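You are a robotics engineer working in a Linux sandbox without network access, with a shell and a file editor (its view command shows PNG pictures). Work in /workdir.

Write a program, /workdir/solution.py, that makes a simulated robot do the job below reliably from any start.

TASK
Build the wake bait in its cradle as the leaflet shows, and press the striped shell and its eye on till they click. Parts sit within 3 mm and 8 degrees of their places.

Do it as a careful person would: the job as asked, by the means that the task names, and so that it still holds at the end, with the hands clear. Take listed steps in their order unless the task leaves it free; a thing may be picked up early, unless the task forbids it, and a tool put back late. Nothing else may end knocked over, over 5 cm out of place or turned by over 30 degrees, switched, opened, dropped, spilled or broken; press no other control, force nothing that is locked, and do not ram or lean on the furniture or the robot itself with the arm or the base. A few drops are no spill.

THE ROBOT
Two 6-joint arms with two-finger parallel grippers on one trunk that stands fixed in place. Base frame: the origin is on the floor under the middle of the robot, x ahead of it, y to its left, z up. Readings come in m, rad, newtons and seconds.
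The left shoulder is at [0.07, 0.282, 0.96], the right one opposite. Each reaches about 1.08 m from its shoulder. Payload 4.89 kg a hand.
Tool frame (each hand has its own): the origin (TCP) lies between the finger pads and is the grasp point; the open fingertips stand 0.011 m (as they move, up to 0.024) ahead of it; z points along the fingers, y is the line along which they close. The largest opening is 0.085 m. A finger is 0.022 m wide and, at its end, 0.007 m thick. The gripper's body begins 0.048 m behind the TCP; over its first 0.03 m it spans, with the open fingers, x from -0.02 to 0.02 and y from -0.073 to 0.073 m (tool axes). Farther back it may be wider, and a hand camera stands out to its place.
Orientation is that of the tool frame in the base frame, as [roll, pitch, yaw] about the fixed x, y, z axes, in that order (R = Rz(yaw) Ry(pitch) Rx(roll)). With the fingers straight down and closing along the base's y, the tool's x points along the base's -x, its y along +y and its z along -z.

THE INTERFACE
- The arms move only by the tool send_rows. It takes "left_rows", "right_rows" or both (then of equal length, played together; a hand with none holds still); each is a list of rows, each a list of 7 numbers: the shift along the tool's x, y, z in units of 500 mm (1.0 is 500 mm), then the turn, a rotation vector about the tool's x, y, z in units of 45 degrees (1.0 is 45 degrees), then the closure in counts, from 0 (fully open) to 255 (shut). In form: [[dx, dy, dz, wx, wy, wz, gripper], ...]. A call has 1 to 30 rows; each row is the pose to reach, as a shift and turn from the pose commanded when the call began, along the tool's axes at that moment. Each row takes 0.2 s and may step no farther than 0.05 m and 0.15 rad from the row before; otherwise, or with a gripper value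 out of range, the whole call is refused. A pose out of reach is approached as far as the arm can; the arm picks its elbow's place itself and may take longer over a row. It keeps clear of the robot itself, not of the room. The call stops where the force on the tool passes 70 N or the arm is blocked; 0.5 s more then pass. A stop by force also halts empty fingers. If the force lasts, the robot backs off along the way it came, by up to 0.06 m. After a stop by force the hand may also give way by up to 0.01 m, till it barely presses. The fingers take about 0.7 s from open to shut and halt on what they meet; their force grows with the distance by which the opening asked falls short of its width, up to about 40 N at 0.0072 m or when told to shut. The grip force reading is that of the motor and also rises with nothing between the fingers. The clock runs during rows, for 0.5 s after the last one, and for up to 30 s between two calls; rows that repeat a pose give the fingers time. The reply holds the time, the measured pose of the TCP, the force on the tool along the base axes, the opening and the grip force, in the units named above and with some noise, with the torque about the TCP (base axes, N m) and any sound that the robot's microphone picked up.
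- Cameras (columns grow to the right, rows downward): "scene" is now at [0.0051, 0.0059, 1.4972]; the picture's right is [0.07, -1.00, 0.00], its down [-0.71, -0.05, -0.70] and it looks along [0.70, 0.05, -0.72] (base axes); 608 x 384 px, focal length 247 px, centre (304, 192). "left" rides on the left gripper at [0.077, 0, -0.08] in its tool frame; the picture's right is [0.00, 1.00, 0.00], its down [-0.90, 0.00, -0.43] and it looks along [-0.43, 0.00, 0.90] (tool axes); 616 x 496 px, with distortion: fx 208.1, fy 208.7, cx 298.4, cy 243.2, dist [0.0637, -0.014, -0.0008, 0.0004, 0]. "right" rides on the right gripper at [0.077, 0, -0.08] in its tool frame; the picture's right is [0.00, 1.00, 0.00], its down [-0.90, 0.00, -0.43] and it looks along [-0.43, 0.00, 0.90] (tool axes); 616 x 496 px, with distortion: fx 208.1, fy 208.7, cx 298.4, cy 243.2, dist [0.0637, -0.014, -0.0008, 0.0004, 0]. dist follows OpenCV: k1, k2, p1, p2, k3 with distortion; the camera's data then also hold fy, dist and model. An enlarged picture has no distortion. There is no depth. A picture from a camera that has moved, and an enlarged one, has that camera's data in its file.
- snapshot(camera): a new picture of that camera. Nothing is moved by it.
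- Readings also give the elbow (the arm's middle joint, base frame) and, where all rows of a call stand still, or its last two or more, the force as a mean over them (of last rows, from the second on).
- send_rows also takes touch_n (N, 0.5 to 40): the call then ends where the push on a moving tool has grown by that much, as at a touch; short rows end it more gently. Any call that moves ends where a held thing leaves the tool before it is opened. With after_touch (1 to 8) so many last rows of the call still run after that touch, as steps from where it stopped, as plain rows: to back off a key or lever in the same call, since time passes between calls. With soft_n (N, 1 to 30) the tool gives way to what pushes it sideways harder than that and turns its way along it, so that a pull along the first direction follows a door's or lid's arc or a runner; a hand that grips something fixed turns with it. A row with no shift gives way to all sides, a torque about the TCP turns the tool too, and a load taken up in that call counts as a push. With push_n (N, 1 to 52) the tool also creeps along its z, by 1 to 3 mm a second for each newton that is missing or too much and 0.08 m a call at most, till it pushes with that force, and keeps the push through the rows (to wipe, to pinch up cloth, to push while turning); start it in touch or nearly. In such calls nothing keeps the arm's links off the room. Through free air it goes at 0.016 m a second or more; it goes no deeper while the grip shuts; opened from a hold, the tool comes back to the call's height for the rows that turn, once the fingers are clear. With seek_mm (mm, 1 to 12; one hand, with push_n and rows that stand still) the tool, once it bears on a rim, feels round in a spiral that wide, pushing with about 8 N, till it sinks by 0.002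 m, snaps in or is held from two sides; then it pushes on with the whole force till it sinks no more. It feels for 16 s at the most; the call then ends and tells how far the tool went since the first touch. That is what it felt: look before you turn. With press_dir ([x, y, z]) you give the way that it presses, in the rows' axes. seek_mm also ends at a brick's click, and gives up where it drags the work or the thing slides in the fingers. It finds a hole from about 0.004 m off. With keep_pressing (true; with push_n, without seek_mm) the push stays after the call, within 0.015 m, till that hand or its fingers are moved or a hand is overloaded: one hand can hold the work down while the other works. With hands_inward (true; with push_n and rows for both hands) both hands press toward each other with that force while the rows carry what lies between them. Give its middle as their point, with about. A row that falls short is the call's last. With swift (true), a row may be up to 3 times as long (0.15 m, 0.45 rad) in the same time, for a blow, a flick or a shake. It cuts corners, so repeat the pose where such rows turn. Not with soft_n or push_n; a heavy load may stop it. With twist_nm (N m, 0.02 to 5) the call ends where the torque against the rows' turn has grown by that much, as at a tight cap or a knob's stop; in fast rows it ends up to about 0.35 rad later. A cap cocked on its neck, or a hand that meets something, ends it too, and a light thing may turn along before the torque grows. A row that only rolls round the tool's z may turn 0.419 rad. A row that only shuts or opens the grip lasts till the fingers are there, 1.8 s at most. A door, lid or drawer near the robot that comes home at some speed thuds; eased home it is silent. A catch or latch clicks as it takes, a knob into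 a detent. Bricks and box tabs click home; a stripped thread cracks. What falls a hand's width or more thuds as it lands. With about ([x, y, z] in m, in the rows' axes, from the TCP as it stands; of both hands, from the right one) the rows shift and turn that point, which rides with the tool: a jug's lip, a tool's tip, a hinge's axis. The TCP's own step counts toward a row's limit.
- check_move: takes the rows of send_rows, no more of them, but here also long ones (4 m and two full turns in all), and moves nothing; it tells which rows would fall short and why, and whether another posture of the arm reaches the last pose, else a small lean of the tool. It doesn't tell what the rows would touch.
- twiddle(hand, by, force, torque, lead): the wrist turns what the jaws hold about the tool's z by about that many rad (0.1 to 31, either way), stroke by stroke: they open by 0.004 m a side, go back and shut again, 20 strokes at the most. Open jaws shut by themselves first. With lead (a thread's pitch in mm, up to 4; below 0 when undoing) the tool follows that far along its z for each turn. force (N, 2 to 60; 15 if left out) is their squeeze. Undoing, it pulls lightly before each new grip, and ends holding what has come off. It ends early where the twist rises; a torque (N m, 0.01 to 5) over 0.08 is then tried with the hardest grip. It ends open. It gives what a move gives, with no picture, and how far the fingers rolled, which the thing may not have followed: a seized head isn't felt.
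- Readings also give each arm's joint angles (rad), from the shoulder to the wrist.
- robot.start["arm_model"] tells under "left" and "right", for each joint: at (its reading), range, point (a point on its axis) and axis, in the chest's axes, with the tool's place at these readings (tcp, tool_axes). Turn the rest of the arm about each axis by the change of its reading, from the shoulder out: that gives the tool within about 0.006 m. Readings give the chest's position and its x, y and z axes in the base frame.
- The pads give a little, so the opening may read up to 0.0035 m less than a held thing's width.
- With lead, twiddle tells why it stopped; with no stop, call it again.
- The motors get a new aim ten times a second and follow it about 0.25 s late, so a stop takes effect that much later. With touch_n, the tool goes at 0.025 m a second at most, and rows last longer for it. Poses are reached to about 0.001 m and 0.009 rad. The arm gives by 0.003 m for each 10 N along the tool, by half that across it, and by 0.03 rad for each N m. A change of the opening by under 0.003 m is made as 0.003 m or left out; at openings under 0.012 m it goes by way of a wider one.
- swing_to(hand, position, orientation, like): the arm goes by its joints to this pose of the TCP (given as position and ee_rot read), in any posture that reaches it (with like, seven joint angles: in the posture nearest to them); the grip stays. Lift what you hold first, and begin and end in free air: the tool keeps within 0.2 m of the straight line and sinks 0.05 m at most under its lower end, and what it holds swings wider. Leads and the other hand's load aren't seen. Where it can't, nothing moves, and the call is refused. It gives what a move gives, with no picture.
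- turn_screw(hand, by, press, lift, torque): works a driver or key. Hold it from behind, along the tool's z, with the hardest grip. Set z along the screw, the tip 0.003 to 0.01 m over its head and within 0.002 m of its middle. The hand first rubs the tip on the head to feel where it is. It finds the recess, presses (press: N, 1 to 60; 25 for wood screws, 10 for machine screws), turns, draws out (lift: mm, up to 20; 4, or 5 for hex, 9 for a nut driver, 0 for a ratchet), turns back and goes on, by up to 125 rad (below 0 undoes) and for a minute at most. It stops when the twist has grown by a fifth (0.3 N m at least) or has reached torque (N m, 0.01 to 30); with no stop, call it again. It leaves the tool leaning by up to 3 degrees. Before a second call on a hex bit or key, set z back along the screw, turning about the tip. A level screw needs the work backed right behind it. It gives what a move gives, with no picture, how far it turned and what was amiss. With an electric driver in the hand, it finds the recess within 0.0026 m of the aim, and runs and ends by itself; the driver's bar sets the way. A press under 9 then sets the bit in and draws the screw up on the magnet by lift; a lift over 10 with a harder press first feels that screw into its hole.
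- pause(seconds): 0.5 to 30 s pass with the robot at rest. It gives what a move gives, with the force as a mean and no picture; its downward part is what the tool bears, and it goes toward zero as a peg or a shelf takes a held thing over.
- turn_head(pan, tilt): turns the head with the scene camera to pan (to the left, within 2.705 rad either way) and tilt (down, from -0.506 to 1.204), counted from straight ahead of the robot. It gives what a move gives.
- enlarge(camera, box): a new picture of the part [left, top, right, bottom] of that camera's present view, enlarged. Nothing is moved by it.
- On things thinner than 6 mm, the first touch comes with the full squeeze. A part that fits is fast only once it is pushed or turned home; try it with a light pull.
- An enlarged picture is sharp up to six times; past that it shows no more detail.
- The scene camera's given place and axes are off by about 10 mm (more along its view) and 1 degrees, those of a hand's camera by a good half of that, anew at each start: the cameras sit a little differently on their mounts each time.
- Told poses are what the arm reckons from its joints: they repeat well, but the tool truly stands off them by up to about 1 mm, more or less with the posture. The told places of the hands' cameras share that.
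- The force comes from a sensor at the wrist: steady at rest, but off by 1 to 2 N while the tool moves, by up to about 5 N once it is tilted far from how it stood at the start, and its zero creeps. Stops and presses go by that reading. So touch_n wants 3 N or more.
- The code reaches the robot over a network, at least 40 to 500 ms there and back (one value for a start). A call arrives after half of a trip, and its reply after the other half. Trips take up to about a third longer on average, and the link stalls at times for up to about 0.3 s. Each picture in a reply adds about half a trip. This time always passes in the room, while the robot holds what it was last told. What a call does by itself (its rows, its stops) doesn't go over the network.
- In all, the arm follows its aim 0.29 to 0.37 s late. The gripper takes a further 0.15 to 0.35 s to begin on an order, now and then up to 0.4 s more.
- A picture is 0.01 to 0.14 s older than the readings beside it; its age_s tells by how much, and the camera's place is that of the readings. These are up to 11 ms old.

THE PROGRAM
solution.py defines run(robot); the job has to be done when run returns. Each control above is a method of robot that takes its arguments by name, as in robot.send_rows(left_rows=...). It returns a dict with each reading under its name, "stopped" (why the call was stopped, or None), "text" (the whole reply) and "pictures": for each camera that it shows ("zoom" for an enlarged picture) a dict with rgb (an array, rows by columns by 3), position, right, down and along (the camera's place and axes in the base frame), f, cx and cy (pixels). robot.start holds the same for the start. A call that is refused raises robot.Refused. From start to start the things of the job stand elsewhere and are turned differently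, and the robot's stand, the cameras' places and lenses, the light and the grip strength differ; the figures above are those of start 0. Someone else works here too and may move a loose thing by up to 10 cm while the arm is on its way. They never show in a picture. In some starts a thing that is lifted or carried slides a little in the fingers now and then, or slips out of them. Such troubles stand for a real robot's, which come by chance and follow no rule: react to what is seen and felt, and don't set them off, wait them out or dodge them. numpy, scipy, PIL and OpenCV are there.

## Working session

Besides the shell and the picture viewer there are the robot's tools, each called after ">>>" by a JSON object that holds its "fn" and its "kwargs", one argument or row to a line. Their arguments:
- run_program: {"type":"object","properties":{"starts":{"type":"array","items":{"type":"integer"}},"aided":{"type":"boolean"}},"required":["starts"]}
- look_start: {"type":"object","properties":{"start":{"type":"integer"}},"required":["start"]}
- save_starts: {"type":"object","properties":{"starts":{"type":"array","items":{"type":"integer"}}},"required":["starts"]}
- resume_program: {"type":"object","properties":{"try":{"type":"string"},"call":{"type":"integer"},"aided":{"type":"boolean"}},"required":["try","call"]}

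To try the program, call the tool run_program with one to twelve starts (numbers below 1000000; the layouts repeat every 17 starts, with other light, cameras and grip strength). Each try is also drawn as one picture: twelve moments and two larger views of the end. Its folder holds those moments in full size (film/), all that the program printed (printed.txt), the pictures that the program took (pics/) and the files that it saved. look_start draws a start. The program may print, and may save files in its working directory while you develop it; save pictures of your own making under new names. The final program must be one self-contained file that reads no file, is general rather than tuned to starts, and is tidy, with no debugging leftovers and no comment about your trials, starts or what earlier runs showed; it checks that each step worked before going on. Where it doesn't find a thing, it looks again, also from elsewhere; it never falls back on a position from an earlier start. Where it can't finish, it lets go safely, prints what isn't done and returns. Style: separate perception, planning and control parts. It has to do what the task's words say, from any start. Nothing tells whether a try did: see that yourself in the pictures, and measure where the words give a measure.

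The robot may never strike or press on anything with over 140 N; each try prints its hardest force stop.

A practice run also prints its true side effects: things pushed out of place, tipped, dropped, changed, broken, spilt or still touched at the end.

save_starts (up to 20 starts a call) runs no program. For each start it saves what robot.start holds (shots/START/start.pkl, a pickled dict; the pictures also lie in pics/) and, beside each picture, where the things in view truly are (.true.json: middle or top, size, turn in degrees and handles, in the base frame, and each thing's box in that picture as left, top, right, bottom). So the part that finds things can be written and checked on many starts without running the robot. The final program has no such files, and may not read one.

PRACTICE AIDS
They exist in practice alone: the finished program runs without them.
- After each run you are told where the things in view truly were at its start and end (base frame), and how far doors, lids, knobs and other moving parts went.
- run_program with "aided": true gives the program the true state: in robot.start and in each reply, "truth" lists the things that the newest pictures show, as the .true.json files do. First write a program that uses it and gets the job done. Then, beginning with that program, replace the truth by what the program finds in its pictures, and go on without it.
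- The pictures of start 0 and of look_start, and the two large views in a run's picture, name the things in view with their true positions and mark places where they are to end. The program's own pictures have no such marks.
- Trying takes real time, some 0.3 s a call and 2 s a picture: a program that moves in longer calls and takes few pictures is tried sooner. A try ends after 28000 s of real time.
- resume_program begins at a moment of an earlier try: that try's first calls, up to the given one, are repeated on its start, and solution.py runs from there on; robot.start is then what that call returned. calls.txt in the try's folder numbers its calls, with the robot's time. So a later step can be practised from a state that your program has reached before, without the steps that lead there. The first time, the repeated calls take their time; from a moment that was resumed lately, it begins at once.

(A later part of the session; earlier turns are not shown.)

```bash
cd /workdir; cat src/58_routes.py src/70_arm.py src/80_crew.py
```

```text
# ======================================================================================
# Planning: how a part gets to its seat
# ======================================================================================

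TAKING_SPARES, LEAVING_SPARES = (11 * MM, 6 * MM), (4 * MM,)
HANDOVER_SPARE, BACK_OFF = 10 * MM, 60 * MM
HANDOVER_COST, DETOUR_COST = 2.5, 1.5


@dataclass
class Route:
    """Which hand takes a part and how; then how it puts it in or passes it on. With neither, it sets it aside."""
    hand: int
    pick: Stance = None
    put: Stance = None
    handover: tuple = None      # the stances of the giving and the taking hand in the part's frame


@dataclass
class Load:
    """A part in a hand: its pose in the tool's frame, its width between the pads, and the tries made to put it in."""
    shape: Shape
    held: np.ndarray
    width: float
    tries: int = 0


class InHand:
    """Stands in for the stances at the start of a route when the part is held already."""

    def __init__(self, load):
        self.grips = Grips(inv(load.held)[None], np.array([load.width]), np.array([load.width]), np.zeros(1))
        self.bounds = np.zeros(1)

    def best(self, grip):
        return 0.0, None


def box_gap(first, second, relative):
    """A lower bound on the distance between two boxes, for poses of the second in the frame of the first."""
    def one_way(own, other, at):
        middle = at[..., :3, :3] @ other.mean(0) + place(at) - own.mean(0)
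        return (abs(middle) - abs(at[..., :3, :3]) @ np.ptp(other, axis=0) / 2 - np.ptp(own, axis=0) / 2).max(-1)

    return np.maximum(one_way(first, second, relative), one_way(second, first, inv(relative)))


def plan_meeting(kins, homes, terrain, board, grips):
    """A pose for a part, over the board if it can be, at which both hands reach their grips (the left one first)."""
    turns = pairs(tilts([(angle, round(22 * np.sin(angle))) for angle in np.arange(1, 11) * np.pi / 11]), spins(24))
    for x in np.arange(board[0, 3] - 0.08, 0.5, -0.05):
        parts = pairs(pose(corners((x,), (0, -0.12, 0.12), board[2, 3] + np.array([0.12, 0.19, 0.26]))), turns)
        left, right = parts @ grips[0], parts @ grips[1]
        poses = [(kin, tools @ shift(z=-back)) for back in (BACK_OFF, 0) for kin, tools in zip(kins, (left, right))]
        costs = (tightness(np.min([kin.room(tools) for kin, tools in poses], 0), 9 * MM, 30 * MM) + 4 * parts[:, 2, 3]
                 + np.maximum(left[:, 2, 2], right[:, 2, 2]) + 0.6 * (left[:, 1, 2] - right[:, 1, 2]) + abs(parts[:, 1, 3]))
        for batch in cheapest(costs):
            for i in batch[np.min([terrain.clearance(kin, tools[batch], FULL_OPENING) for kin, tools in poses], 0) > 15 * MM]:
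                if all(kin.room(kin.between(home, tools[i], 0.02, 0.06)).min() > 5 * MM for home, (kin, tools) in zip(homes, poses)):
                    return parts[i]
    raise Trouble("the hands cannot meet")


class Planner:
    """Plans for the two arms on the bench as it is known."""

    def __init__(self, kins, homes, bench):
        self.kins, self.homes, self.bench = kins, homes, bench
        self.shunned, self.known = [], (None, None)

    def terrain(self, floor=None, without=None):
        heights = self.bench.heights(without)
        if floor is not None:
            return Terrain(self.bench.grid, heights, floor)
        if not np.array_equal(heights, self.known[0]):
            self.known = heights, Terrain(self.bench.grid, heights, self.bench.table - 0.01)
        return self.known[1]

    def picks(self, part, without):
        terrain, grips = self.terrain(self.bench.floor_under(part), without), grips_of(part.shape)
        return {hand: Stances(kin, terrain, part.shape, part.pose, grips, TAKING_SPARES, 0, self.shunned)
                for hand, kin in enumerate(self.kins)}

    def from_bench(self, part, step):
        """The cost and the best route for a loose part."""
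        starts = self.picks(part, part)
        best = self.onward(starts, step, part)
        cost, lift = cheaper(*(best_of(start.bounds + start.grips.costs, lambda i: (
            start.best(i)[0] + start.grips.costs[i], Route(hand, start.best(i)[1]))) for hand, start in starts.items()))
        if cost + DETOUR_COST + 0.5 < best[0]:
            load = Load(part.shape, inv(lift.pick.tool) @ lift.pick.part, lift.pick.width)
            best = cheaper(best, (cost + self.detour(lift.hand, lift.pick.tool, load, step, part), lift))
        return best

    def from_hand(self, hand, tool, load, step):
        """The best route for a part that is held."""
        best = self.onward({hand: InHand(load)}, step)
        if best[0] > DETOUR_COST + 0.5:
            best = cheaper((self.detour(hand, tool, load, step), Route(hand)), best)
        return best[1]

    def detour(self, hand, tool, load, step, part=None):
        """What it costs to set a part down in the open and to take it from there."""
        stance = self.aside(hand, tool, load, part)
        if stance is None:
            return np.inf
        return DETOUR_COST + min(self.onward(self.picks(Fit(load.shape, stance.part, 1), part), step, part)[0], 12)

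    def onward(self, starts, step, part=None):
        terrain = self.terrain(self.bench.lure[2, 3] + step.floor, part)
        best = np.inf, None

        @functools.lru_cache(maxsize=None)
        def puts(hand, grips):
            return Stances(self.kins[hand], terrain, step.shape, self.bench.seat(step), grips, LEAVING_SPARES, step.drop, self.shunned)

        for hand, start in starts.items():
            end, costs = puts(hand, start.grips), start.grips.costs
            direct = best_of(costs + start.bounds + end.bounds, lambda i: (
                costs[i] + start.best(i)[0] + end.best(i)[0], Route(hand, start.best(i)[1], end.best(i)[1])))
            best = cheaper(best, direct)
        for hand, start in starts.items():
            if best[0] > HANDOVER_COST + 1 + (start.bounds + start.grips.costs).min():
                best = cheaper(best, self.passed_on(hand, start, puts(1 - hand, grips_of(step.shape)), step.shape))
        return best

    def passed_on(self, hand, start, end, shape):
        """The best route in which one hand passes the part to the other."""
        grips = end.grips
        chosen = np.argsort(grips.costs + end.bounds)[:120]
        end_costs = np.array([grips.costs[i] + end.best(i)[0] for i in chosen])
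        chosen, end_costs = chosen[np.isfinite(end_costs)], end_costs[np.isfinite(end_costs)]
        if not len(chosen):
            return np.inf, None
        symmetries = SYMMETRIES[shape][np.arange(len(SYMMETRIES[shape])) % 6 < 2]
        takers, end_costs = pairs(symmetries, grips.tools[chosen]), np.tile(end_costs, len(symmetries))
        width = grips.widths[chosen[0]]
        taking = Stance(None, np.eye(4), width, grips.spans[chosen[0]] + HANDOVER_SPARE)
        taker_hulls = hand_hulls(width, taking.opening)

        def fitting(i, boxes):
            """For each taking grip, its cost beside giving grip i, judged by the first boxes of both hands."""
            relative = inv(start.grips.tools[i]) @ takers
            costs = np.where(relative[:, 2, 2] < 0.3, end_costs - 0.3 * (1 - relative[:, 2, 2]) + 0.6, np.inf)
            hulls = hand_hulls(start.grips.widths[i], start.grips.widths[i] + HANDOVER_SPARE)
            for a, b in itertools.product(range(boxes), repeat=2):
                open_ = np.isfinite(costs)
                gap = box_gap(hulls[a], taker_hulls[b], relative[open_])
                costs[open_] += 1.5 * tightness(gap, 0.7 * MM, 4 * MM) if a == b == 0 else tightness(gap, 4 * MM, 8 * MM)
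            return costs

        def evaluate(i):
            costs = HANDOVER_COST + start.grips.costs[i] + start.best(i)[0] + fitting(i, 4)
            giving = Stance(start.grips.tools[i], np.eye(4), start.grips.widths[i], start.grips.widths[i] + HANDOVER_SPARE)
            return costs.min(), Route(hand, start.best(i)[1], handover=(giving, replace(taking, tool=takers[costs.argmin()])))

        bounds = HANDOVER_COST + start.grips.costs + start.bounds
        bounds[np.argsort(bounds)[1200:]] = np.inf
        for i in np.flatnonzero(np.isfinite(bounds)):
            bounds[i] += fitting(i, 1).min()
        return best_of(bounds, evaluate)

    def meeting(self, route):
        """The stances of the giving and the taking hand in the air."""
        grips = [stance.tool for stance in route.handover][::1 - 2 * route.hand]
        part = plan_meeting(self.kins, self.homes, self.terrain(), self.bench.board, grips)
        return [replace(stance, tool=part @ stance.tool, part=part) for stance in route.handover]

    def lookout(self, hand, step, stance):
        """Where a hand waits over the lure so that its camera sees both the part and its seat."""
        hover = shift(z=step.entry + 15 * MM) @ stance.tool
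        if step.shape not in SHELLS:
            return hover
        tools = pose(np.outer((0.06, -0.06, 0.04, -0.04), self.bench.lure[:3, 1]) + 0.015 * Z) @ hover
        kin = self.kins[hand]
        gaps = np.minimum(kin.room(tools), self.terrain().clearance(kin, tools, stance.opening))
        return tools[np.argmax(np.minimum(gaps, 12 * MM))]

    def openness(self, points, without):
        """How far points lie from the nearest thing on the board, or from its edge."""
        bare = abs(self.bench.heights(without) - self.bench.board[2, 3]) < MM
        return cv2.distanceTransform(bare.astype(np.uint8), cv2.DIST_L2, 5)[self.bench.grid.index(points)] * self.bench.grid.cell

    def aside(self, hand, tool, load, without=None):
        """The stance in which a hand sets its load down on a clear spot of the board, or None."""
        kin, board, opening = self.kins[hand], self.bench.board, load.width + 6 * MM
        if angle_between(tool[:3, 2], -Z) > Stances.STEEPEST + 0.05:
            tool = swing(tool[:3, 2], -Z) @ tool
        tool, bulk = pose(rot=tool[:3, :3]), apply(load.held, load.shape.bulk)
        depth = min(apply(tool, bulk)[:, 2].min(), apply(tool, fingertips(load.width, opening))[:, 2].min())
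        spots = apply(board, corners(np.linspace(-0.15, 0.15, 21), np.linspace(-0.255, 0.255, 35), (-depth,)))
        tools = pairs(pose(spots), spins(16) @ tool)
        parts = tools @ load.held
        upright = np.max([each.room(pose(place(parts) + 0.06 * Z) @ DOWN) for each in self.kins], 0)
        costs = (3 * tightness(self.openness(apply(tools, bulk[::len(bulk) // 25]), without).min(1), 5 * MM, 40 * MM)
                 + tightness(kin.room(shift(z=0.04) @ tools), 3 * MM, 20 * MM) + 2 * ramp(upright, 0.025, -0.02)
                 + distance(parts, board))
        for shunned in self.shunned:
            costs += 2 * ramp(distance(tools, shunned), 0.1, 0.02)
        terrain = self.terrain(board[2, 3], without)
        for batch in cheapest(costs):
            for i in batch[terrain.clearance(kin, tools[batch], opening) > 4 * MM]:
                return Stance(tools[i], parts[i], load.width, opening)
        return None

    def rake(self, part):
        """The cost, and the hand, its stance behind a part that is too far, and the pull that draws it nearer."""
        floor, bulk, best = self.bench.floor_under(part), apply(part.pose, part.shape.bulk), (np.inf, None)
        opening = 0.07 if part.shape in SHELLS else 0.0
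        with_part, without_part = self.terrain(floor), self.terrain(floor, part)
        pulls = pairs(level(part.pose) @ spins(24), pose(np.outer([0.02, 0.03, 0.04, 0.05], X)))
        moves = place(pulls) - place(part.pose)
        room_left = self.openness(bulk[::4] + moves[:, None], part).min(1)
        pull_costs = (2 * tightness(room_left, 3 * MM, 25 * MM) + 30 * (0.05 - np.linalg.norm(moves, axis=1))
                      + 4 * abs(unit(moves) @ part.pose[:3, 0]) * (opening > 0))
        leans = pairs(turn(Y, np.radians(np.arange(15, 56, 5))), spins(2) @ DOWN)
        for (hand, kin), pull, move, cost in ((arm, *each) for arm in enumerate(self.kins) for each in zip(pulls, moves, pull_costs)):
            nearing = unit(move) @ unit((kin.base - place(part.pose)) * [1, 1, 0])
            if nearing < 0.6 or cost >= best[0]:
                continue
            tools = pose(rot=pull[:3, :3]) @ leans
            tips = apply(tools, fingertips(opening, opening))
            low = tips[np.arange(len(tips)), tips[..., 2].argmin(1)]
            along = np.outer(low @ unit(move), unit(move))
            far_side = place(part.pose) + unit(move) * ((bulk - place(part.pose)) @ unit(move)).min()
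            tools = pose(np.c_[(far_side - along)[:, :2], floor + 3 * MM - low[:, 2]]) @ tools
            tools = pairs(pose(np.outer(np.arange(4, 30, 3) * -MM, unit(move))), tools)
            costs = cost + 1 - nearing + tightness(kin.room(shift(z=0.03) @ tools), 2 * MM, 15 * MM) + angle_between(tools[:, :3, 2], -Z)
            for batch in cheapest(costs):
                gaps = with_part.clearance(kin, tools[batch], opening)
                for i, gap in zip(batch[gaps > 3 * MM], gaps[gaps > 3 * MM]):
                    way = move + unit(move) * gap
                    if costs[i] < best[0] and without_part.clearance(kin, pose(np.linspace(0, way, 6)) @ tools[i], opening).min() > 2 * MM:
                        best = costs[i], (hand, Stance(tools[i], part.pose, opening, opening), way)
        return best

    def pressing(self, point):
        """The hand, and the pose in which its shut fingertips stand on a point."""
        tools = pose(point) @ pairs(tilts(((0.1, 8), (0.2, 8), (0.3, 8))), spins(12) @ DOWN @ shift(z=-tip_reach(0)))
        costs = np.array([tightness(kin.room(shift(z=0.03) @ tools), 2 * MM, 15 * MM) + 6 * angle_between(tools[:, :3, 2], -Z)
                          - 0.1 * kin.room(tools) + 0.3 * abs(tools[:, :3, 1] @ self.bench.lure[:3, 0]) for kin in self.kins])
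        hand, i = np.unravel_index(costs.argmin(), costs.shape)
        if not np.isfinite(costs.min()):
            raise Trouble("the lure is out of reach")
        return hand, tools[i]


# ======================================================================================
# Control: one arm
# ======================================================================================

class Slip(Trouble):
    """What a hand held has left it."""

    def __init__(self, arm):
        super().__init__(f"a part slipped out of the {arm.side} hand")
        self.arm = arm


class Arm:
    """One arm with its gripper and camera."""

    SHIFT_GRAIN, TURN_GRAIN = MM, np.radians(0.5)       # the arm takes its aims in steps of this size

    def __init__(self, robot, side):
        self.robot, self.side = robot, side
        model, chest = robot.start["arm_model"][side], np.array(robot.start["chest position"])
        self.kin = Kinematics(model, chest)
        self.camera = HandCamera(robot.start["pictures"][side], pose(model["tcp"] + chest, np.transpose(model["tool_axes"])))
        self.home = pose([0.42, np.sign(self.kin.base[1]) * 0.45, 1.08]) @ DOWN
        self.closure, self.load, self.heard = 0, None, ""
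        self.drift = np.eye(4)      # from the tool's pose as read to its pose as the last picture tells it
        self.read(robot.start)

    @property
    def tool(self):
        return self.reading @ self.drift

    def read(self, reply):
        rot = Rotation.from_euler("xyz", reply[f"{self.side}_ee_rot"]).as_matrix()
        self.reading, self.opening = pose(reply[f"{self.side}_position"], rot), reply[f"{self.side}_gripper_width"]

    def call(self, control, **arguments):
        try:
            reply = getattr(self.robot, control)(**arguments)
        except self.robot.Refused as refusal:
            raise Trouble(str(refusal)) from refusal
        self.heard += str(reply.get("heard") or "")
        return reply

    def play(self, poses, **options):
        """Send tool poses as rows; returns whether the call ended at a touch."""
        steps = self.drift @ inv(self.tool) @ np.asarray(poses) @ inv(self.drift)
        rows = np.c_[place(steps) / 0.5, rotvec(steps) / (np.pi / 4), np.full(len(steps), self.closure)]
        reply = self.call("send_rows", **{f"{self.side}_rows": rows.tolist()}, **options)
        self.read(reply)
        stopped = reply["stopped"] or ""
        if "left the tool" in stopped:
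            raise Slip(self)
        if stopped and "as was asked" not in stopped:
            raise Surprise(f"the {self.side} hand was stopped: {stopped}")
        return bool(stopped)

    def follow(self, poses):
        """Follow a path through free air and come to rest at its end."""
        for part in np.array_split([*poses, poses[-1]], len(poses) // 24 + 1):
            self.play(part)
            if distance(self.tool, part[-1]) > 8 * MM:
                raise Trouble(f"the {self.side} hand fell short of its way")

    def glide(self, goal, step=0.012):
        """Go straight to a pose. Out of a push the hand lags behind its aim, so it may take more than one call."""
        for _ in range(4):
            self.play([*self.kin.between(self.tool, goal, step, 0.1)[:28], goal])
            if distance(self.tool, goal) < 1.8 * MM:
                return
        raise Trouble(f"the {self.side} hand does not reach its aim")

    def rise_to(self, height):
        if height > self.tool[2, 3] + MM:
            self.glide(shift(z=height - self.tool[2, 3]) @ self.tool, 0.008)

    @contextlib.contextmanager
    def dipping(self, extra=0.0):
        """Whatever happens meanwhile, the hand afterwards rises straight to its present height, or by some extra more."""
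        height = self.tool[2, 3] + extra
        try:
            yield
        finally:
            self.rise_to(height)

    def line_up(self, goal, points):
        """Bring some points of the tool's frame over their places, more finely than the grain of the arm's aims."""
        def miss(tools):
            offsets = apply(tools, points) - apply(goal, points)
            offsets[..., 2] -= offsets[..., 2].mean(-1, keepdims=True)
            return np.hypot(np.sqrt((offsets ** 2).sum(-1).mean(-1)), 0.015 * np.linalg.norm(rotvec(tools @ inv(goal)), axis=-1))

        for _ in range(4):
            turns = np.round(rotvec(goal @ inv(self.tool)) / self.TURN_GRAIN) + corners(*[range(-2, 3)] * 3)
            rot = (turn(turns * self.TURN_GRAIN) @ self.tool)[:, :3, :3]
            way = apply(goal, points).mean(0) - rot @ points.mean(0) - place(self.tool)
            options = pose(place(self.tool) + np.round(way / self.SHIFT_GRAIN) * self.SHIFT_GRAIN, rot)
            if miss(self.tool) < miss(options).min() + 0.1 * MM and distance(self.tool, goal) < 2 * MM:
                return
            self.play([options[miss(options).argmin()]] * 2)

    def feel(self, goal, step, newtons=4):
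        """Go straight toward a pose until the tool touches something; returns whether it did."""
        poses = [*self.kin.between(self.tool, goal, step, 0.05), goal]
        return any(self.play(part, touch_n=newtons) for part in np.array_split(poses, len(poses) // 31 + 1))

    def lower(self, depth, step):
        return self.feel(shift(z=-depth) @ self.tool, step)

    def push(self, newtons):
        self.play([self.tool] * 6, push_n=newtons)

    def jaws(self, opening):
        closure = int(np.clip(round(255 * (1 - opening / FULL_OPENING)), 0, 255))
        if closure != self.closure:
            self.closure = closure
            self.play([self.tool] * 2)

    def look(self, target, span):
        """A picture of the given width around a point."""
        picture = self.call("enlarge", camera=self.side, box=self.camera.frame(self.tool, target, span))["pictures"]["zoom"]
        self.drift = inv(self.reading) @ camera_pose(picture) @ inv(self.camera.told_mount)
        return View(picture, self.camera, hand_solids(self.tool, self.opening))


# ======================================================================================
# Control: both arms at the bench
# ======================================================================================

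class Crew:
    """The two arms, of which one works while the other waits at home."""

    def __init__(self, arms, bench):
        self.arms, self.bench = arms, bench
        self.planner = Planner([arm.kin for arm in arms], [arm.home for arm in arms], bench)

    def partner(self, arm):
        return self.arms[arm is self.arms[0]]

    def holder(self):
        return next((arm for arm in self.arms if arm.load), None)

    def heard_click(self):
        """Whether something has snapped in since this was last asked."""
        clicked = any("snap" in arm.heard for arm in self.arms)
        for arm in self.arms:
            arm.heard = ""
        return clicked

    def travel(self, arm, goal, alone=True):
        """Move a hand through free air, by way of its home if there is no other way."""
        other = self.partner(arm)
        if alone:
            self.park(other)
        load = apply(arm.load.held, arm.load.shape.bulk[::3]) if arm.load else np.zeros((1, 3))
        path = functools.partial(plan_path, arm.kin, opening=arm.opening, terrain=self.planner.terrain(),
                                 other=arm_cloud(other.kin, other.tool, other.opening), load=load)
        try:
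            poses = path(arm.tool, goal)
        except Trouble:
            poses = np.vstack([path(arm.tool, arm.home), path(arm.home, goal)])
        arm.follow(poses)

    def park(self, arm):
        if distance(arm.tool, arm.home) > 0.02:
            self.travel(arm, arm.home, alone=False)

    def view(self, target, direction, reach, span, arm=None, yaw=None, bearing=0.12):
        """A picture of a point from about this direction and distance, by the arm that is best placed for it."""
        options = []
        for each in [arm] if arm else self.arms:
            tool, cost = plan_view(each.kin, each.camera.mount, each.kin.split(each.tool)[1] if yaw is None else yaw,
                                   target, direction, reach, self.planner.terrain(), bearing)
            cost += 0.8 * (distance(each.tool, each.home) < 0.02) + 2 * max(abs(target[1] - each.kin.base[1]) - 0.45, 0)
            options.append((cost, tool, each))
        _, tool, arm = cheaper(*options)
        if tool is None:
            raise Trouble("no camera can get a view there")
        self.travel(arm, tool)
        arm.jaws(FULL_OPENING)
        return arm.look(target, span)
```

```bash
cd /workdir; cat src/82_survey.py src/86_fitter.py
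```

```text
# ======================================================================================
# Control: looking
# ======================================================================================

SEEN, SURE = 0.4, 0.6       # the supports from which a fit is believed where a thing is expected, and anywhere


def sight_cradle(robot):
    """The cradle's rough pose, from the head's camera."""
    rows, columns = robot.start["pictures"]["scene"]["rgb"].shape[:2]
    middle = [columns // 4, rows // 4, 3 * columns // 4, 3 * rows // 4]
    for pan, tilt in ((0, 0.75), (0.35, 0.75), (-0.35, 0.75), (0, 0.5), (0, 1.0)):
        robot.turn_head(pan=pan, tilt=tilt)
        view = View(robot.enlarge(camera="scene", box=middle)["pictures"]["zoom"])
        found = find_large(CRADLE, [view], Grid((0.8, 0), (0.5, 0.7), 4 * MM), USUAL_HEIGHT, 15)
        if found.support > SEEN:
            return level(found.pose)
    raise Trouble("the cradle is not to be seen")


class Surveyor:
    """Takes the pictures that keep the knowledge of the bench up to date."""

    # Azimuth and angle of the camera, yaw of the hand and bearing of the target, for the left arm.
    CALIBRATION_VIEWS = ((0, 0, 0, 0.1), (3.1, 0.6, -0.6, 0.35), (1.9, 0.6, 1.0, 0.3),
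                         (0, 0, 1.6, 0.0), (1.5, 0.4, 2.8, 0.3), (-2.3, 0.5, -1.6, 0.1))
    CLOSE_VIEWS = ((0, 0.15), (2.2, 0.55), (-2.2, 0.55))
    SWEEPS = ((5, 3, 0.3), (7, 4, 0.22))        # pictures along and across the board, and their distance
    SEARCHES = ((4, 2), (150, 6))               # spots tried for each missing part, and close looks that may be in vain

    def __init__(self, crew):
        self.crew, self.bench = crew, crew.bench
        self.decoys = []        # poses at which a close look showed no part

    def cradle_in(self, view):
        return find_large(CRADLE, [view], Grid(place(self.bench.cradle), 0.3, 2 * MM), self.bench.cradle[2, 3], 20)

    def circle_cradle(self, arm):
        """Fits and sightings of the cradle from several sides."""
        bench, side, sightings, mounts = self.bench, np.sign(arm.kin.base[1]), [], []
        found = self.cradle_in(self.crew.view(place(bench.cradle), Z, 0.34, 0.5, arm))
        if found.support > SEEN:
            bench.move_cradle(level(found.pose))
        for azimuth, angle, yaw, bearing in self.CALIBRATION_VIEWS:
            view = self.crew.view(place(bench.cradle), slanted(side * azimuth, angle), 0.27, 0.31, arm, side * yaw, bearing)
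            found = self.cradle_in(view)
            sightings.append((found, sighting(view, found.pose)))
            mounts.append(place(inv(arm.reading) @ view.told))
        arm.camera.told_mount[:3, 3] = np.mean(mounts, 0)
        return sightings

    def calibrate(self):
        """Find the cradle exactly, and with it how each hand's camera sits and sees colours."""
        seen = [each for arm in self.crew.arms for each in self.circle_cradle(arm)]
        best = max((found for found, _ in seen), key=lambda found: found.support).pose
        sightings = [each for found, each in seen if found.support > 0.55 and found.pose[:3, 0] @ best[:3, 0] > 0.99]
        views = [view for view, *_ in sightings]
        if min(sum(view.lens is arm.camera for view in views) for arm in self.crew.arms) < 4:
            raise Trouble("the hands' cameras do not see the cradle well")
        cradle, scatter = calibrate(sightings, level(best))
        if scatter > 3.5 * MM:
            for arm in self.crew.arms:
                arm.camera.correction = np.eye(4)
            raise Trouble("the pictures do not agree on where the cradle is")
        self.bench.move_cradle(cradle)
        ring = corners((-0.14, 0.14), (-0.08, 0.08), (-PLATE_HEIGHT,))[[0, 2, 3, 1]]
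        self.match_colours(views, apply(cradle, trace(ring, 5 * MM)[0]))

    @staticmethod
    def match_colours(views, points_on_board):
        for lens in {view.lens for view in views}:
            lens.board_colour = median_colour([view for view in views if view.lens is lens], points_on_board)

    def find_board(self):
        middle = place(self.bench.cradle) - PLATE_HEIGHT * Z
        views = []
        for arm in self.crew.arms[::-1]:
            views.append(self.crew.view(middle, Z, 0.42, 0.9, arm, bearing=0.3))
            found = find_large(BOARD, views, Grid(middle, 0.6, 5 * MM), middle[2], 1)
            if found.support > SEEN:
                return self.bench.lay_out(shift(z=middle[2] - found.pose[2, 3]) @ level(found.pose))
        raise Trouble("the board is not to be seen")

    def sweep(self, along, across, reach):
        """Overlapping pictures of the board and its surroundings."""
        board = self.bench.board
        spots = [(x, y, 0) for i, y in enumerate(np.linspace(0.29, -0.29, along) * np.sign(board[1, 1]))
                 for x in np.linspace(-0.143, 0.143, across)[::(-1) ** i]]
        views = [self.crew.view(spot, Z, reach, 1.6 * reach) for spot in apply(board, spots)]
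        self.match_colours(views, apply(board, corners(np.linspace(-0.16, 0.16, 17), np.linspace(-0.27, 0.27, 28), (0,))))
        return views

    def take_stock(self):
        """Map the bench afresh and find the loose parts, with a closer sweep if any is missing.

        A doubtful find is taken only where there is no other part for the next step.
        """
        bench, doubtful = self.bench, []
        for sweep in self.SWEEPS:
            known = [part for part in bench.loose if part.support > SURE]
            sheets = self.map_bench(self.sweep(*sweep))
            for depth, patience in self.SEARCHES:
                doubtful += self.find_small_parts(self.hints(sheets, depth), known, patience)
            self.search_seats()
            if not any(bench.missing(step.shape) for step in STEPS):
                break
        for part in sorted(doubtful, key=self.prospect, reverse=True):
            if part.shape is bench.pending()[0].shape and all(other.shape is not part.shape for other in bench.loose):
                self.enter(part)
        bench.stale = False

    def prospect(self, find):
        """The promise of a find, which fades with each close look there that was in vain."""
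        return find.promise * 0.6 ** sum(distance(find.pose, decoy) < 9 * MM for decoy in self.decoys)

    def find_large_things(self, views):
        bench = self.bench
        grid = Grid(place(bench.board), (0.3, 0.41), 3 * MM)
        on_board = grid.footprint(apply(bench.board, BOARD_EDGE), 0.04)
        plate = find_large(PLATE, views, grid, bench.board[2, 3] + PLATE_HEIGHT, 1, on_board)
        if plate.support > SEEN:
            bench.move_cradle(max(level(plate.pose) @ spins(2), key=lambda at: at[:3, 0] @ bench.cradle[:3, 0]))
        for shape, height in ((POCKETED, SHELL_DEPTH), (STRIPED, 4 * MM)):
            for floor in (0, PLATE_HEIGHT, PLATE_HEIGHT + SHELL_DEPTH) if bench.missing(shape) else ():
                found = find_large(shape, views, grid, bench.board[2, 3] + floor + height, 3 if floor == 0 else 15, on_board)
                if found.support > SEEN:
                    bench.add(found)
                    break

    def map_bench(self, views):
        """Enter the large things; returns the views laid onto the bench."""
        bench = self.bench
        bench.loose = []
        self.find_large_things(views)
        bench.furnish(views)
        return [Sheet(view, bench.grid, bench.board[2, 3] + 10 * MM) for view in views]

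    def hints(self, sheets, depth):
        """What may be the small parts that are missing, the likeliest first; depth is the count of spots tried for each."""
        bench, ground = self.bench, self.bench.ground()
        allowed = bench.open_to_search(ground)
        counts = {kind: depth * sum(map(bench.missing, kind)) for kind in KINDS}
        hints = [hint for kind in KINDS if counts[kind] for hint in candidates(kind, sheets, bench.grid, ground, allowed, counts[kind])]
        return sorted(hints, key=self.prospect, reverse=True)

    def find_small_parts(self, hints, known, patience):
        """Enter the known parts that are still in their places and look closely at the other hints; returns the doubtful finds."""
        misses = []
        for hint in hints:
            kind, spot = kind_of(hint.shape), place(hint.pose)
            if self.bench.occupied(hint.pose) or not any(map(self.bench.missing, kind)):
                continue
            same = [part for part in known if part.shape in kind and distance(part.pose, hint.pose) < 3.5 * MM]
            if same:
                self.enter(same[0])
            elif len(misses) < patience:
                found = self.identify(kind, self.close_views(spot), spot)
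                if not (found and found.support > SURE and self.enter(found)):
                    misses.append(found)
                    self.decoys.append(hint.pose)
        return [found for found in misses if found and found.support > SEEN]

    def search_seats(self):
        """Look whether a small part that is missing has fallen into an open seat."""
        bench = self.bench
        for step in bench.pending() if LOWER_SHELL in bench.built else ():
            if step.shape is bench.pending()[0].shape and step.shape not in SHELLS and bench.missing(step.shape):
                self.enter(self.confirm(step.shape, bench.seat(step), self.close_views(place(bench.seat(step)))))

    def enter(self, part):
        """Enter a part that was found unless it is one too many or known already; returns whether it was."""
        new = part is not None and self.bench.missing(part.shape) and (part.shape in SHELLS or not self.bench.occupied(part.pose))
        if new:
            self.bench.add(part)
        return new

    def close_views(self, spot, reach=0.2, span=0.11):
        return [self.crew.view(spot, slanted(*direction), reach, span) for direction in self.CLOSE_VIEWS]

    def identify(self, kind, views, spot):
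        return close_up(kind, views, spot, self.bench.ground()[self.bench.grid.index(spot)])

    def confirm(self, shape, at, views):
        """The fit of a part if it is about where it is thought to be."""
        found = fit(shape, at, views, (3, 1.5, 0.8), (3, 3, 3, 6, 6, 10), self.bench.blockers())
        return found if found.support > SURE else None

    def find_again(self, part):
        """Look at a part that was handled; if it is not there, the whole bench has to be searched."""
        spot = place(part.pose)
        views = self.close_views(spot, 0.26, 0.32) if part.shape in SHELLS else self.close_views(spot)
        self.bench.loose.remove(part)
        found = self.confirm(part.shape, part.pose, views)
        if found is None and part.shape in SHELLS:
            found = find_large(part.shape, views, Grid(spot, 0.2, 2 * MM), spot[2], 15)
        elif found is None:
            found = self.identify(kind_of(part.shape), views, spot)
        if not (found and found.support > SURE and self.enter(found)):
            self.bench.stale = True

    def refit_base(self, arm, step):
        """Fit what a part goes into from where the hand is, so that the arm's errors of posture drop out."""
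        bench = self.bench
        shape, at = bench.base()
        blockers = bench.blockers(but=UPPER_SHELL if shape is STRIPED else LOWER_SHELL)
        blockers += [(solid, arm.tool @ arm.load.held) for solid in arm.load.shape.solids]
        view = arm.look(place(bench.seat(step)), 0.24 if step.shape in SHELLS else 0.11)
        found = fit(shape, at, [view], (4, 2, 1, 0.6), (3, 3, 0.8, 0.5 if shape is CRADLE else 2.5, 0.5, 2), blockers, at)
        if found.support > SEEN and step.shape is EYE:
            view = arm.look(apply(found.pose, SOCKET), 0.05)
            found = fit(EYE_SOCKET, found.pose, [view], (1.2, 0.6), (1.5, 1.5, 0.2, 0.2, 0.1, 0.1), blockers, at)
        if found.support < SEEN:
            raise Surprise(f"the {shape.name} is not where it was")
        bench.move_base(found.pose)

    def sits(self, step, at, views):
        """Whether the views show a part in its seat."""
        bench = self.bench
        found = fit(step.shape, at, views, (2, 1, 0.6), (1.5, 1.5, 2, 3, 3, 5), bench.blockers(but=step), bench.lure)
        if step is LOWER_SHELL and found.support > SEEN and bench.seated(step, found.pose):
            bench.lure = found.pose
        return found.support > SEEN and bench.seated(step, found.pose)

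    def inspect(self):
        """Before the lure is shut, look whether all its parts are still in their seats."""
        bench = self.bench
        views = self.close_views(place(bench.lure), 0.22, 0.24)
        for step in list(bench.built):
            if not self.sits(step, bench.seat(step), views) and step is not LOWER_SHELL:
                bench.doubt(step)


# ======================================================================================
# Control: handling the parts
# ======================================================================================

def span_for(shape):
    """The width of a picture that shows a part well."""
    return max(0.06, 1.2 * shape.size)


def squeezed(width):
    """The opening to ask for that grips a width firmly."""
    return 0.95 * width - 5 * MM


class Fitter:
    """Picks parts up, passes them on, puts them in and presses them home, and checks each of these."""

    # Offsets at which a part is tried, the first measure toward the camera, whose sight is least sure that way.
    SEARCH = 0.7 * MM * np.array([(0, 0), (1, 0), (-1, 0), (2, 0), (-2, 0), (0.5, 1), (-0.5, -1), (-0.5, 1), (0.5, -1),
                                  (3, 0), (-3, 0), (0, 2), (0, -2)])
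    PUSHES = (10, 16, 24, 32, 42, 52)

    def __init__(self, crew, surveyor):
        self.crew, self.surveyor, self.bench, self.planner = crew, surveyor, crew.bench, crew.planner

    def approach(self, arm, part, stance):
        """Hover over a loose part and take a last look at it; returns the stance's pose corrected by that look."""
        tips = apply(stance.tool, fingertips(stance.width, stance.opening))[:, 2].min()
        hover = shift(z=apply(part.pose, part.shape.bulk)[:, 2].max() + 12 * MM - tips)
        self.planner.shunned.append(stance.tool)
        self.crew.travel(arm, hover @ stance.tool)
        arm.jaws(stance.opening)
        part.support = 0
        view = arm.look(place(part.pose), span_for(part.shape))
        seen = fit(part.shape, part.pose, [view], (3, 1.5, 0.8, 0.5), (2.5, 2.5, 0.7, 2, 2, 4), self.bench.blockers())
        if seen.support < SEEN or distance(seen.pose, part.pose) > 4 * MM:
            raise Trouble(f"the {part.shape.name} is not where it was")
        goal, part.pose = seen.pose @ inv(part.pose) @ stance.tool, seen.pose
        arm.glide(shift(z=-7 * MM) @ hover @ goal)
        return goal

    @staticmethod
    def reach_in(arm, goal):
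        if arm.feel(goal, 2 * MM) and distance(arm.tool, goal) > 2.5 * MM:
            raise Trouble(f"something is in the way of the {arm.side} hand")

    @staticmethod
    def close_on(arm, stance):
        arm.jaws(squeezed(stance.width))
        narrowest = (stance.width + max(squeezed(stance.width), 0)) / 2
        if not narrowest < arm.opening < stance.width + 3 * MM:
            amiss = "nothing" if arm.opening <= narrowest else "something too wide"
            arm.jaws(stance.opening)
            raise Trouble(f"the {arm.side} hand closed on {amiss}")

    def pick(self, arm, part, stance):
        goal = self.approach(arm, part, stance)
        with arm.dipping():
            self.reach_in(arm, goal)
            self.close_on(arm, stance)
            self.bench.loose.remove(part)
            held = shift(*place(inv(arm.tool) @ goal) * [1, 0, 1]) @ inv(goal) @ part.pose
            arm.load = Load(part.shape, held, stance.width)
            arm.rise_to(goal[2, 3] + 0.035)
        self.regard(arm)
        self.planner.shunned.pop()

    @staticmethod
    def regard(arm, depth_slack=1.0):
        """Look how the part sits in the hand; returns whether it has stayed as it was."""
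        load = arm.load
        view = arm.look(place(arm.tool @ load.held), span_for(load.shape))
        found = in_hand(load.shape, load.held, arm.tool, view, depth_slack)
        if found.support < 0.35:
            raise Surprise(f"the {load.shape.name} is not to be seen in the {arm.side} hand")
        before, load.held = load.held, inv(arm.tool) @ found.pose
        return np.linalg.norm(apply(before, load.shape.bulk) - apply(load.held, load.shape.bulk), axis=1).max() < 2.5 * MM

    def let_go(self, arm, opening, at):
        """Open the hand; until it is seen, the part counts as lying at the given pose."""
        shape, arm.load = arm.load.shape, None
        self.bench.add(Fit(shape, at, 0))
        arm.jaws(opening)
        return self.bench.loose[-1]

    def write_off(self, arm):
        """Note that what a hand held has fallen down."""
        if arm.load:
            shape, at, arm.load = arm.load.shape, arm.tool @ arm.load.held, None
            floor = self.bench.ground()[self.bench.grid.index(place(at))]
            self.bench.add(Fit(shape, shift(z=floor - lowest(shape, at)) @ at, 0))

    def set_down(self, arm):
        stance = self.planner.aside(self.crew.arms.index(arm), arm.tool, arm.load)
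        if stance is None:
            raise Trouble(f"there is no room to set the {arm.load.shape.name} down")
        self.crew.travel(arm, shift(z=0.035) @ stance.tool)
        with arm.dipping():
            arm.lower(0.041, 1.5 * MM)
            self.let_go(arm, stance.opening, arm.tool @ arm.load.held)

    def rake(self, arm, part, stance, pull):
        """Draw a part nearer with the fingertips."""
        goal = self.approach(arm, part, stance)
        with arm.dipping(7 * MM):
            self.reach_in(arm, goal)
            part.pose = pose(pull) @ part.pose
            arm.feel(pose(pull) @ goal, 3 * MM, 12)
            arm.glide(pose(-3 * MM * unit(pull)) @ arm.tool)

    def hand_over(self, giver, route):
        taker, load = self.crew.partner(giver), giver.load
        giving, taking = self.planner.meeting(route)
        self.crew.travel(giver, giving.tool)
        if not self.regard(giver):
            return
        load.tries += 1
        grip, part = route.handover[1].tool, giver.tool @ load.held
        taker.jaws(taking.opening)
        self.crew.travel(taker, part @ grip @ shift(z=-BACK_OFF), alone=False)
        try:
            taker.glide(part @ grip @ shift(z=-0.025))
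            view = taker.look(place(part), span_for(load.shape))
            seen = fit(load.shape, part, [view], (2.4, 1.2, 0.6), (1.2, 1.2, 1.2, 1, 1, 1), hand_solids(giver.tool, giver.opening))
            part = seen.pose if seen.support > SEEN else part
            taker.line_up(part @ grip @ shift(z=-0.02), tip_reach(taking.width) * Z[None])
            self.reach_in(taker, taker.tool @ shift(z=0.02))
            self.close_on(taker, taking)
            giver.load, taker.load = None, Load(load.shape, inv(grip), taking.width, load.tries - 1)
            giver.jaws(giving.opening)
        finally:
            empty = taker if giver.load else giver
            empty.glide(empty.tool @ shift(z=-BACK_OFF), 0.008)
        self.regard(taker, depth_slack=3)

    def insert(self, arm, step, stance):
        bench, load = self.bench, arm.load
        placing = inv(bench.seat(step)) @ stance.part
        self.crew.travel(arm, self.planner.lookout(self.crew.arms.index(arm), step, stance))
        if not self.regard(arm):
            return
        self.surveyor.refit_base(arm, step)
        load.tries += 1
        seat = bench.seat(step)
        goal = seat @ placing @ inv(load.held)
        arm.glide(shift(z=arm.tool[2, 3] - goal[2, 3]) @ goal, 0.02)
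        with arm.dipping():
            self.seek(arm, step, goal, placing[2, 3])
            part = self.let_go(arm, stance.opening, seat @ pose(rot=placing[:3, :3]))
        if self.surveyor.sits(step, part.pose, [arm.look(place(seat), span_for(step.shape))]):
            bench.build(step, part)

    def seek(self, arm, step, goal, lift):
        """Lower a part into its seat, which lies by the lift under its goal; where it stalls, try a little to the side."""
        seat = self.bench.seat(step)
        points = apply(inv(goal) @ shift(z=lift) @ seat, LEADING_POINTS[step.shape])
        above = shift(z=step.entry + 2.5 * MM - lift) @ goal
        arm.glide(above, 0.006)
        for offset in self.SEARCH:
            arm.line_up(pose(level(goal)[:3, :2] @ offset) @ above, points)
            arm.lower(round(arm.tool[2, 3] - goal[2, 3] + (0.5 if step.drop else 2) * MM, 3), MM)
            if arm.tool[2, 3] - goal[2, 3] + lift < step.sunk:
                return
            arm.rise_to(above[2, 3])
        raise Trouble(f"the {step.name} does not go in")

    def press(self, step):
        """Press a part home with the shut fingertips, harder and harder until it clicks."""
        hand, tool = self.planner.pressing(apply(self.bench.seat(step) @ inv(step.seat), step.crown))
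        arm = self.crew.arms[hand]
        self.crew.travel(arm, shift(z=0.025) @ tool)
        arm.jaws(0)
        with arm.dipping():
            arm.glide(shift(z=6 * MM) @ tool)
            for newtons in self.PUSHES if arm.lower(11 * MM, MM) else ():
                arm.push(newtons)
                if self.crew.heard_click():
                    return self.bench.clicked.append(step)
        self.bench.doubt(step)
        raise Trouble(f"the {step.name} does not click")
```

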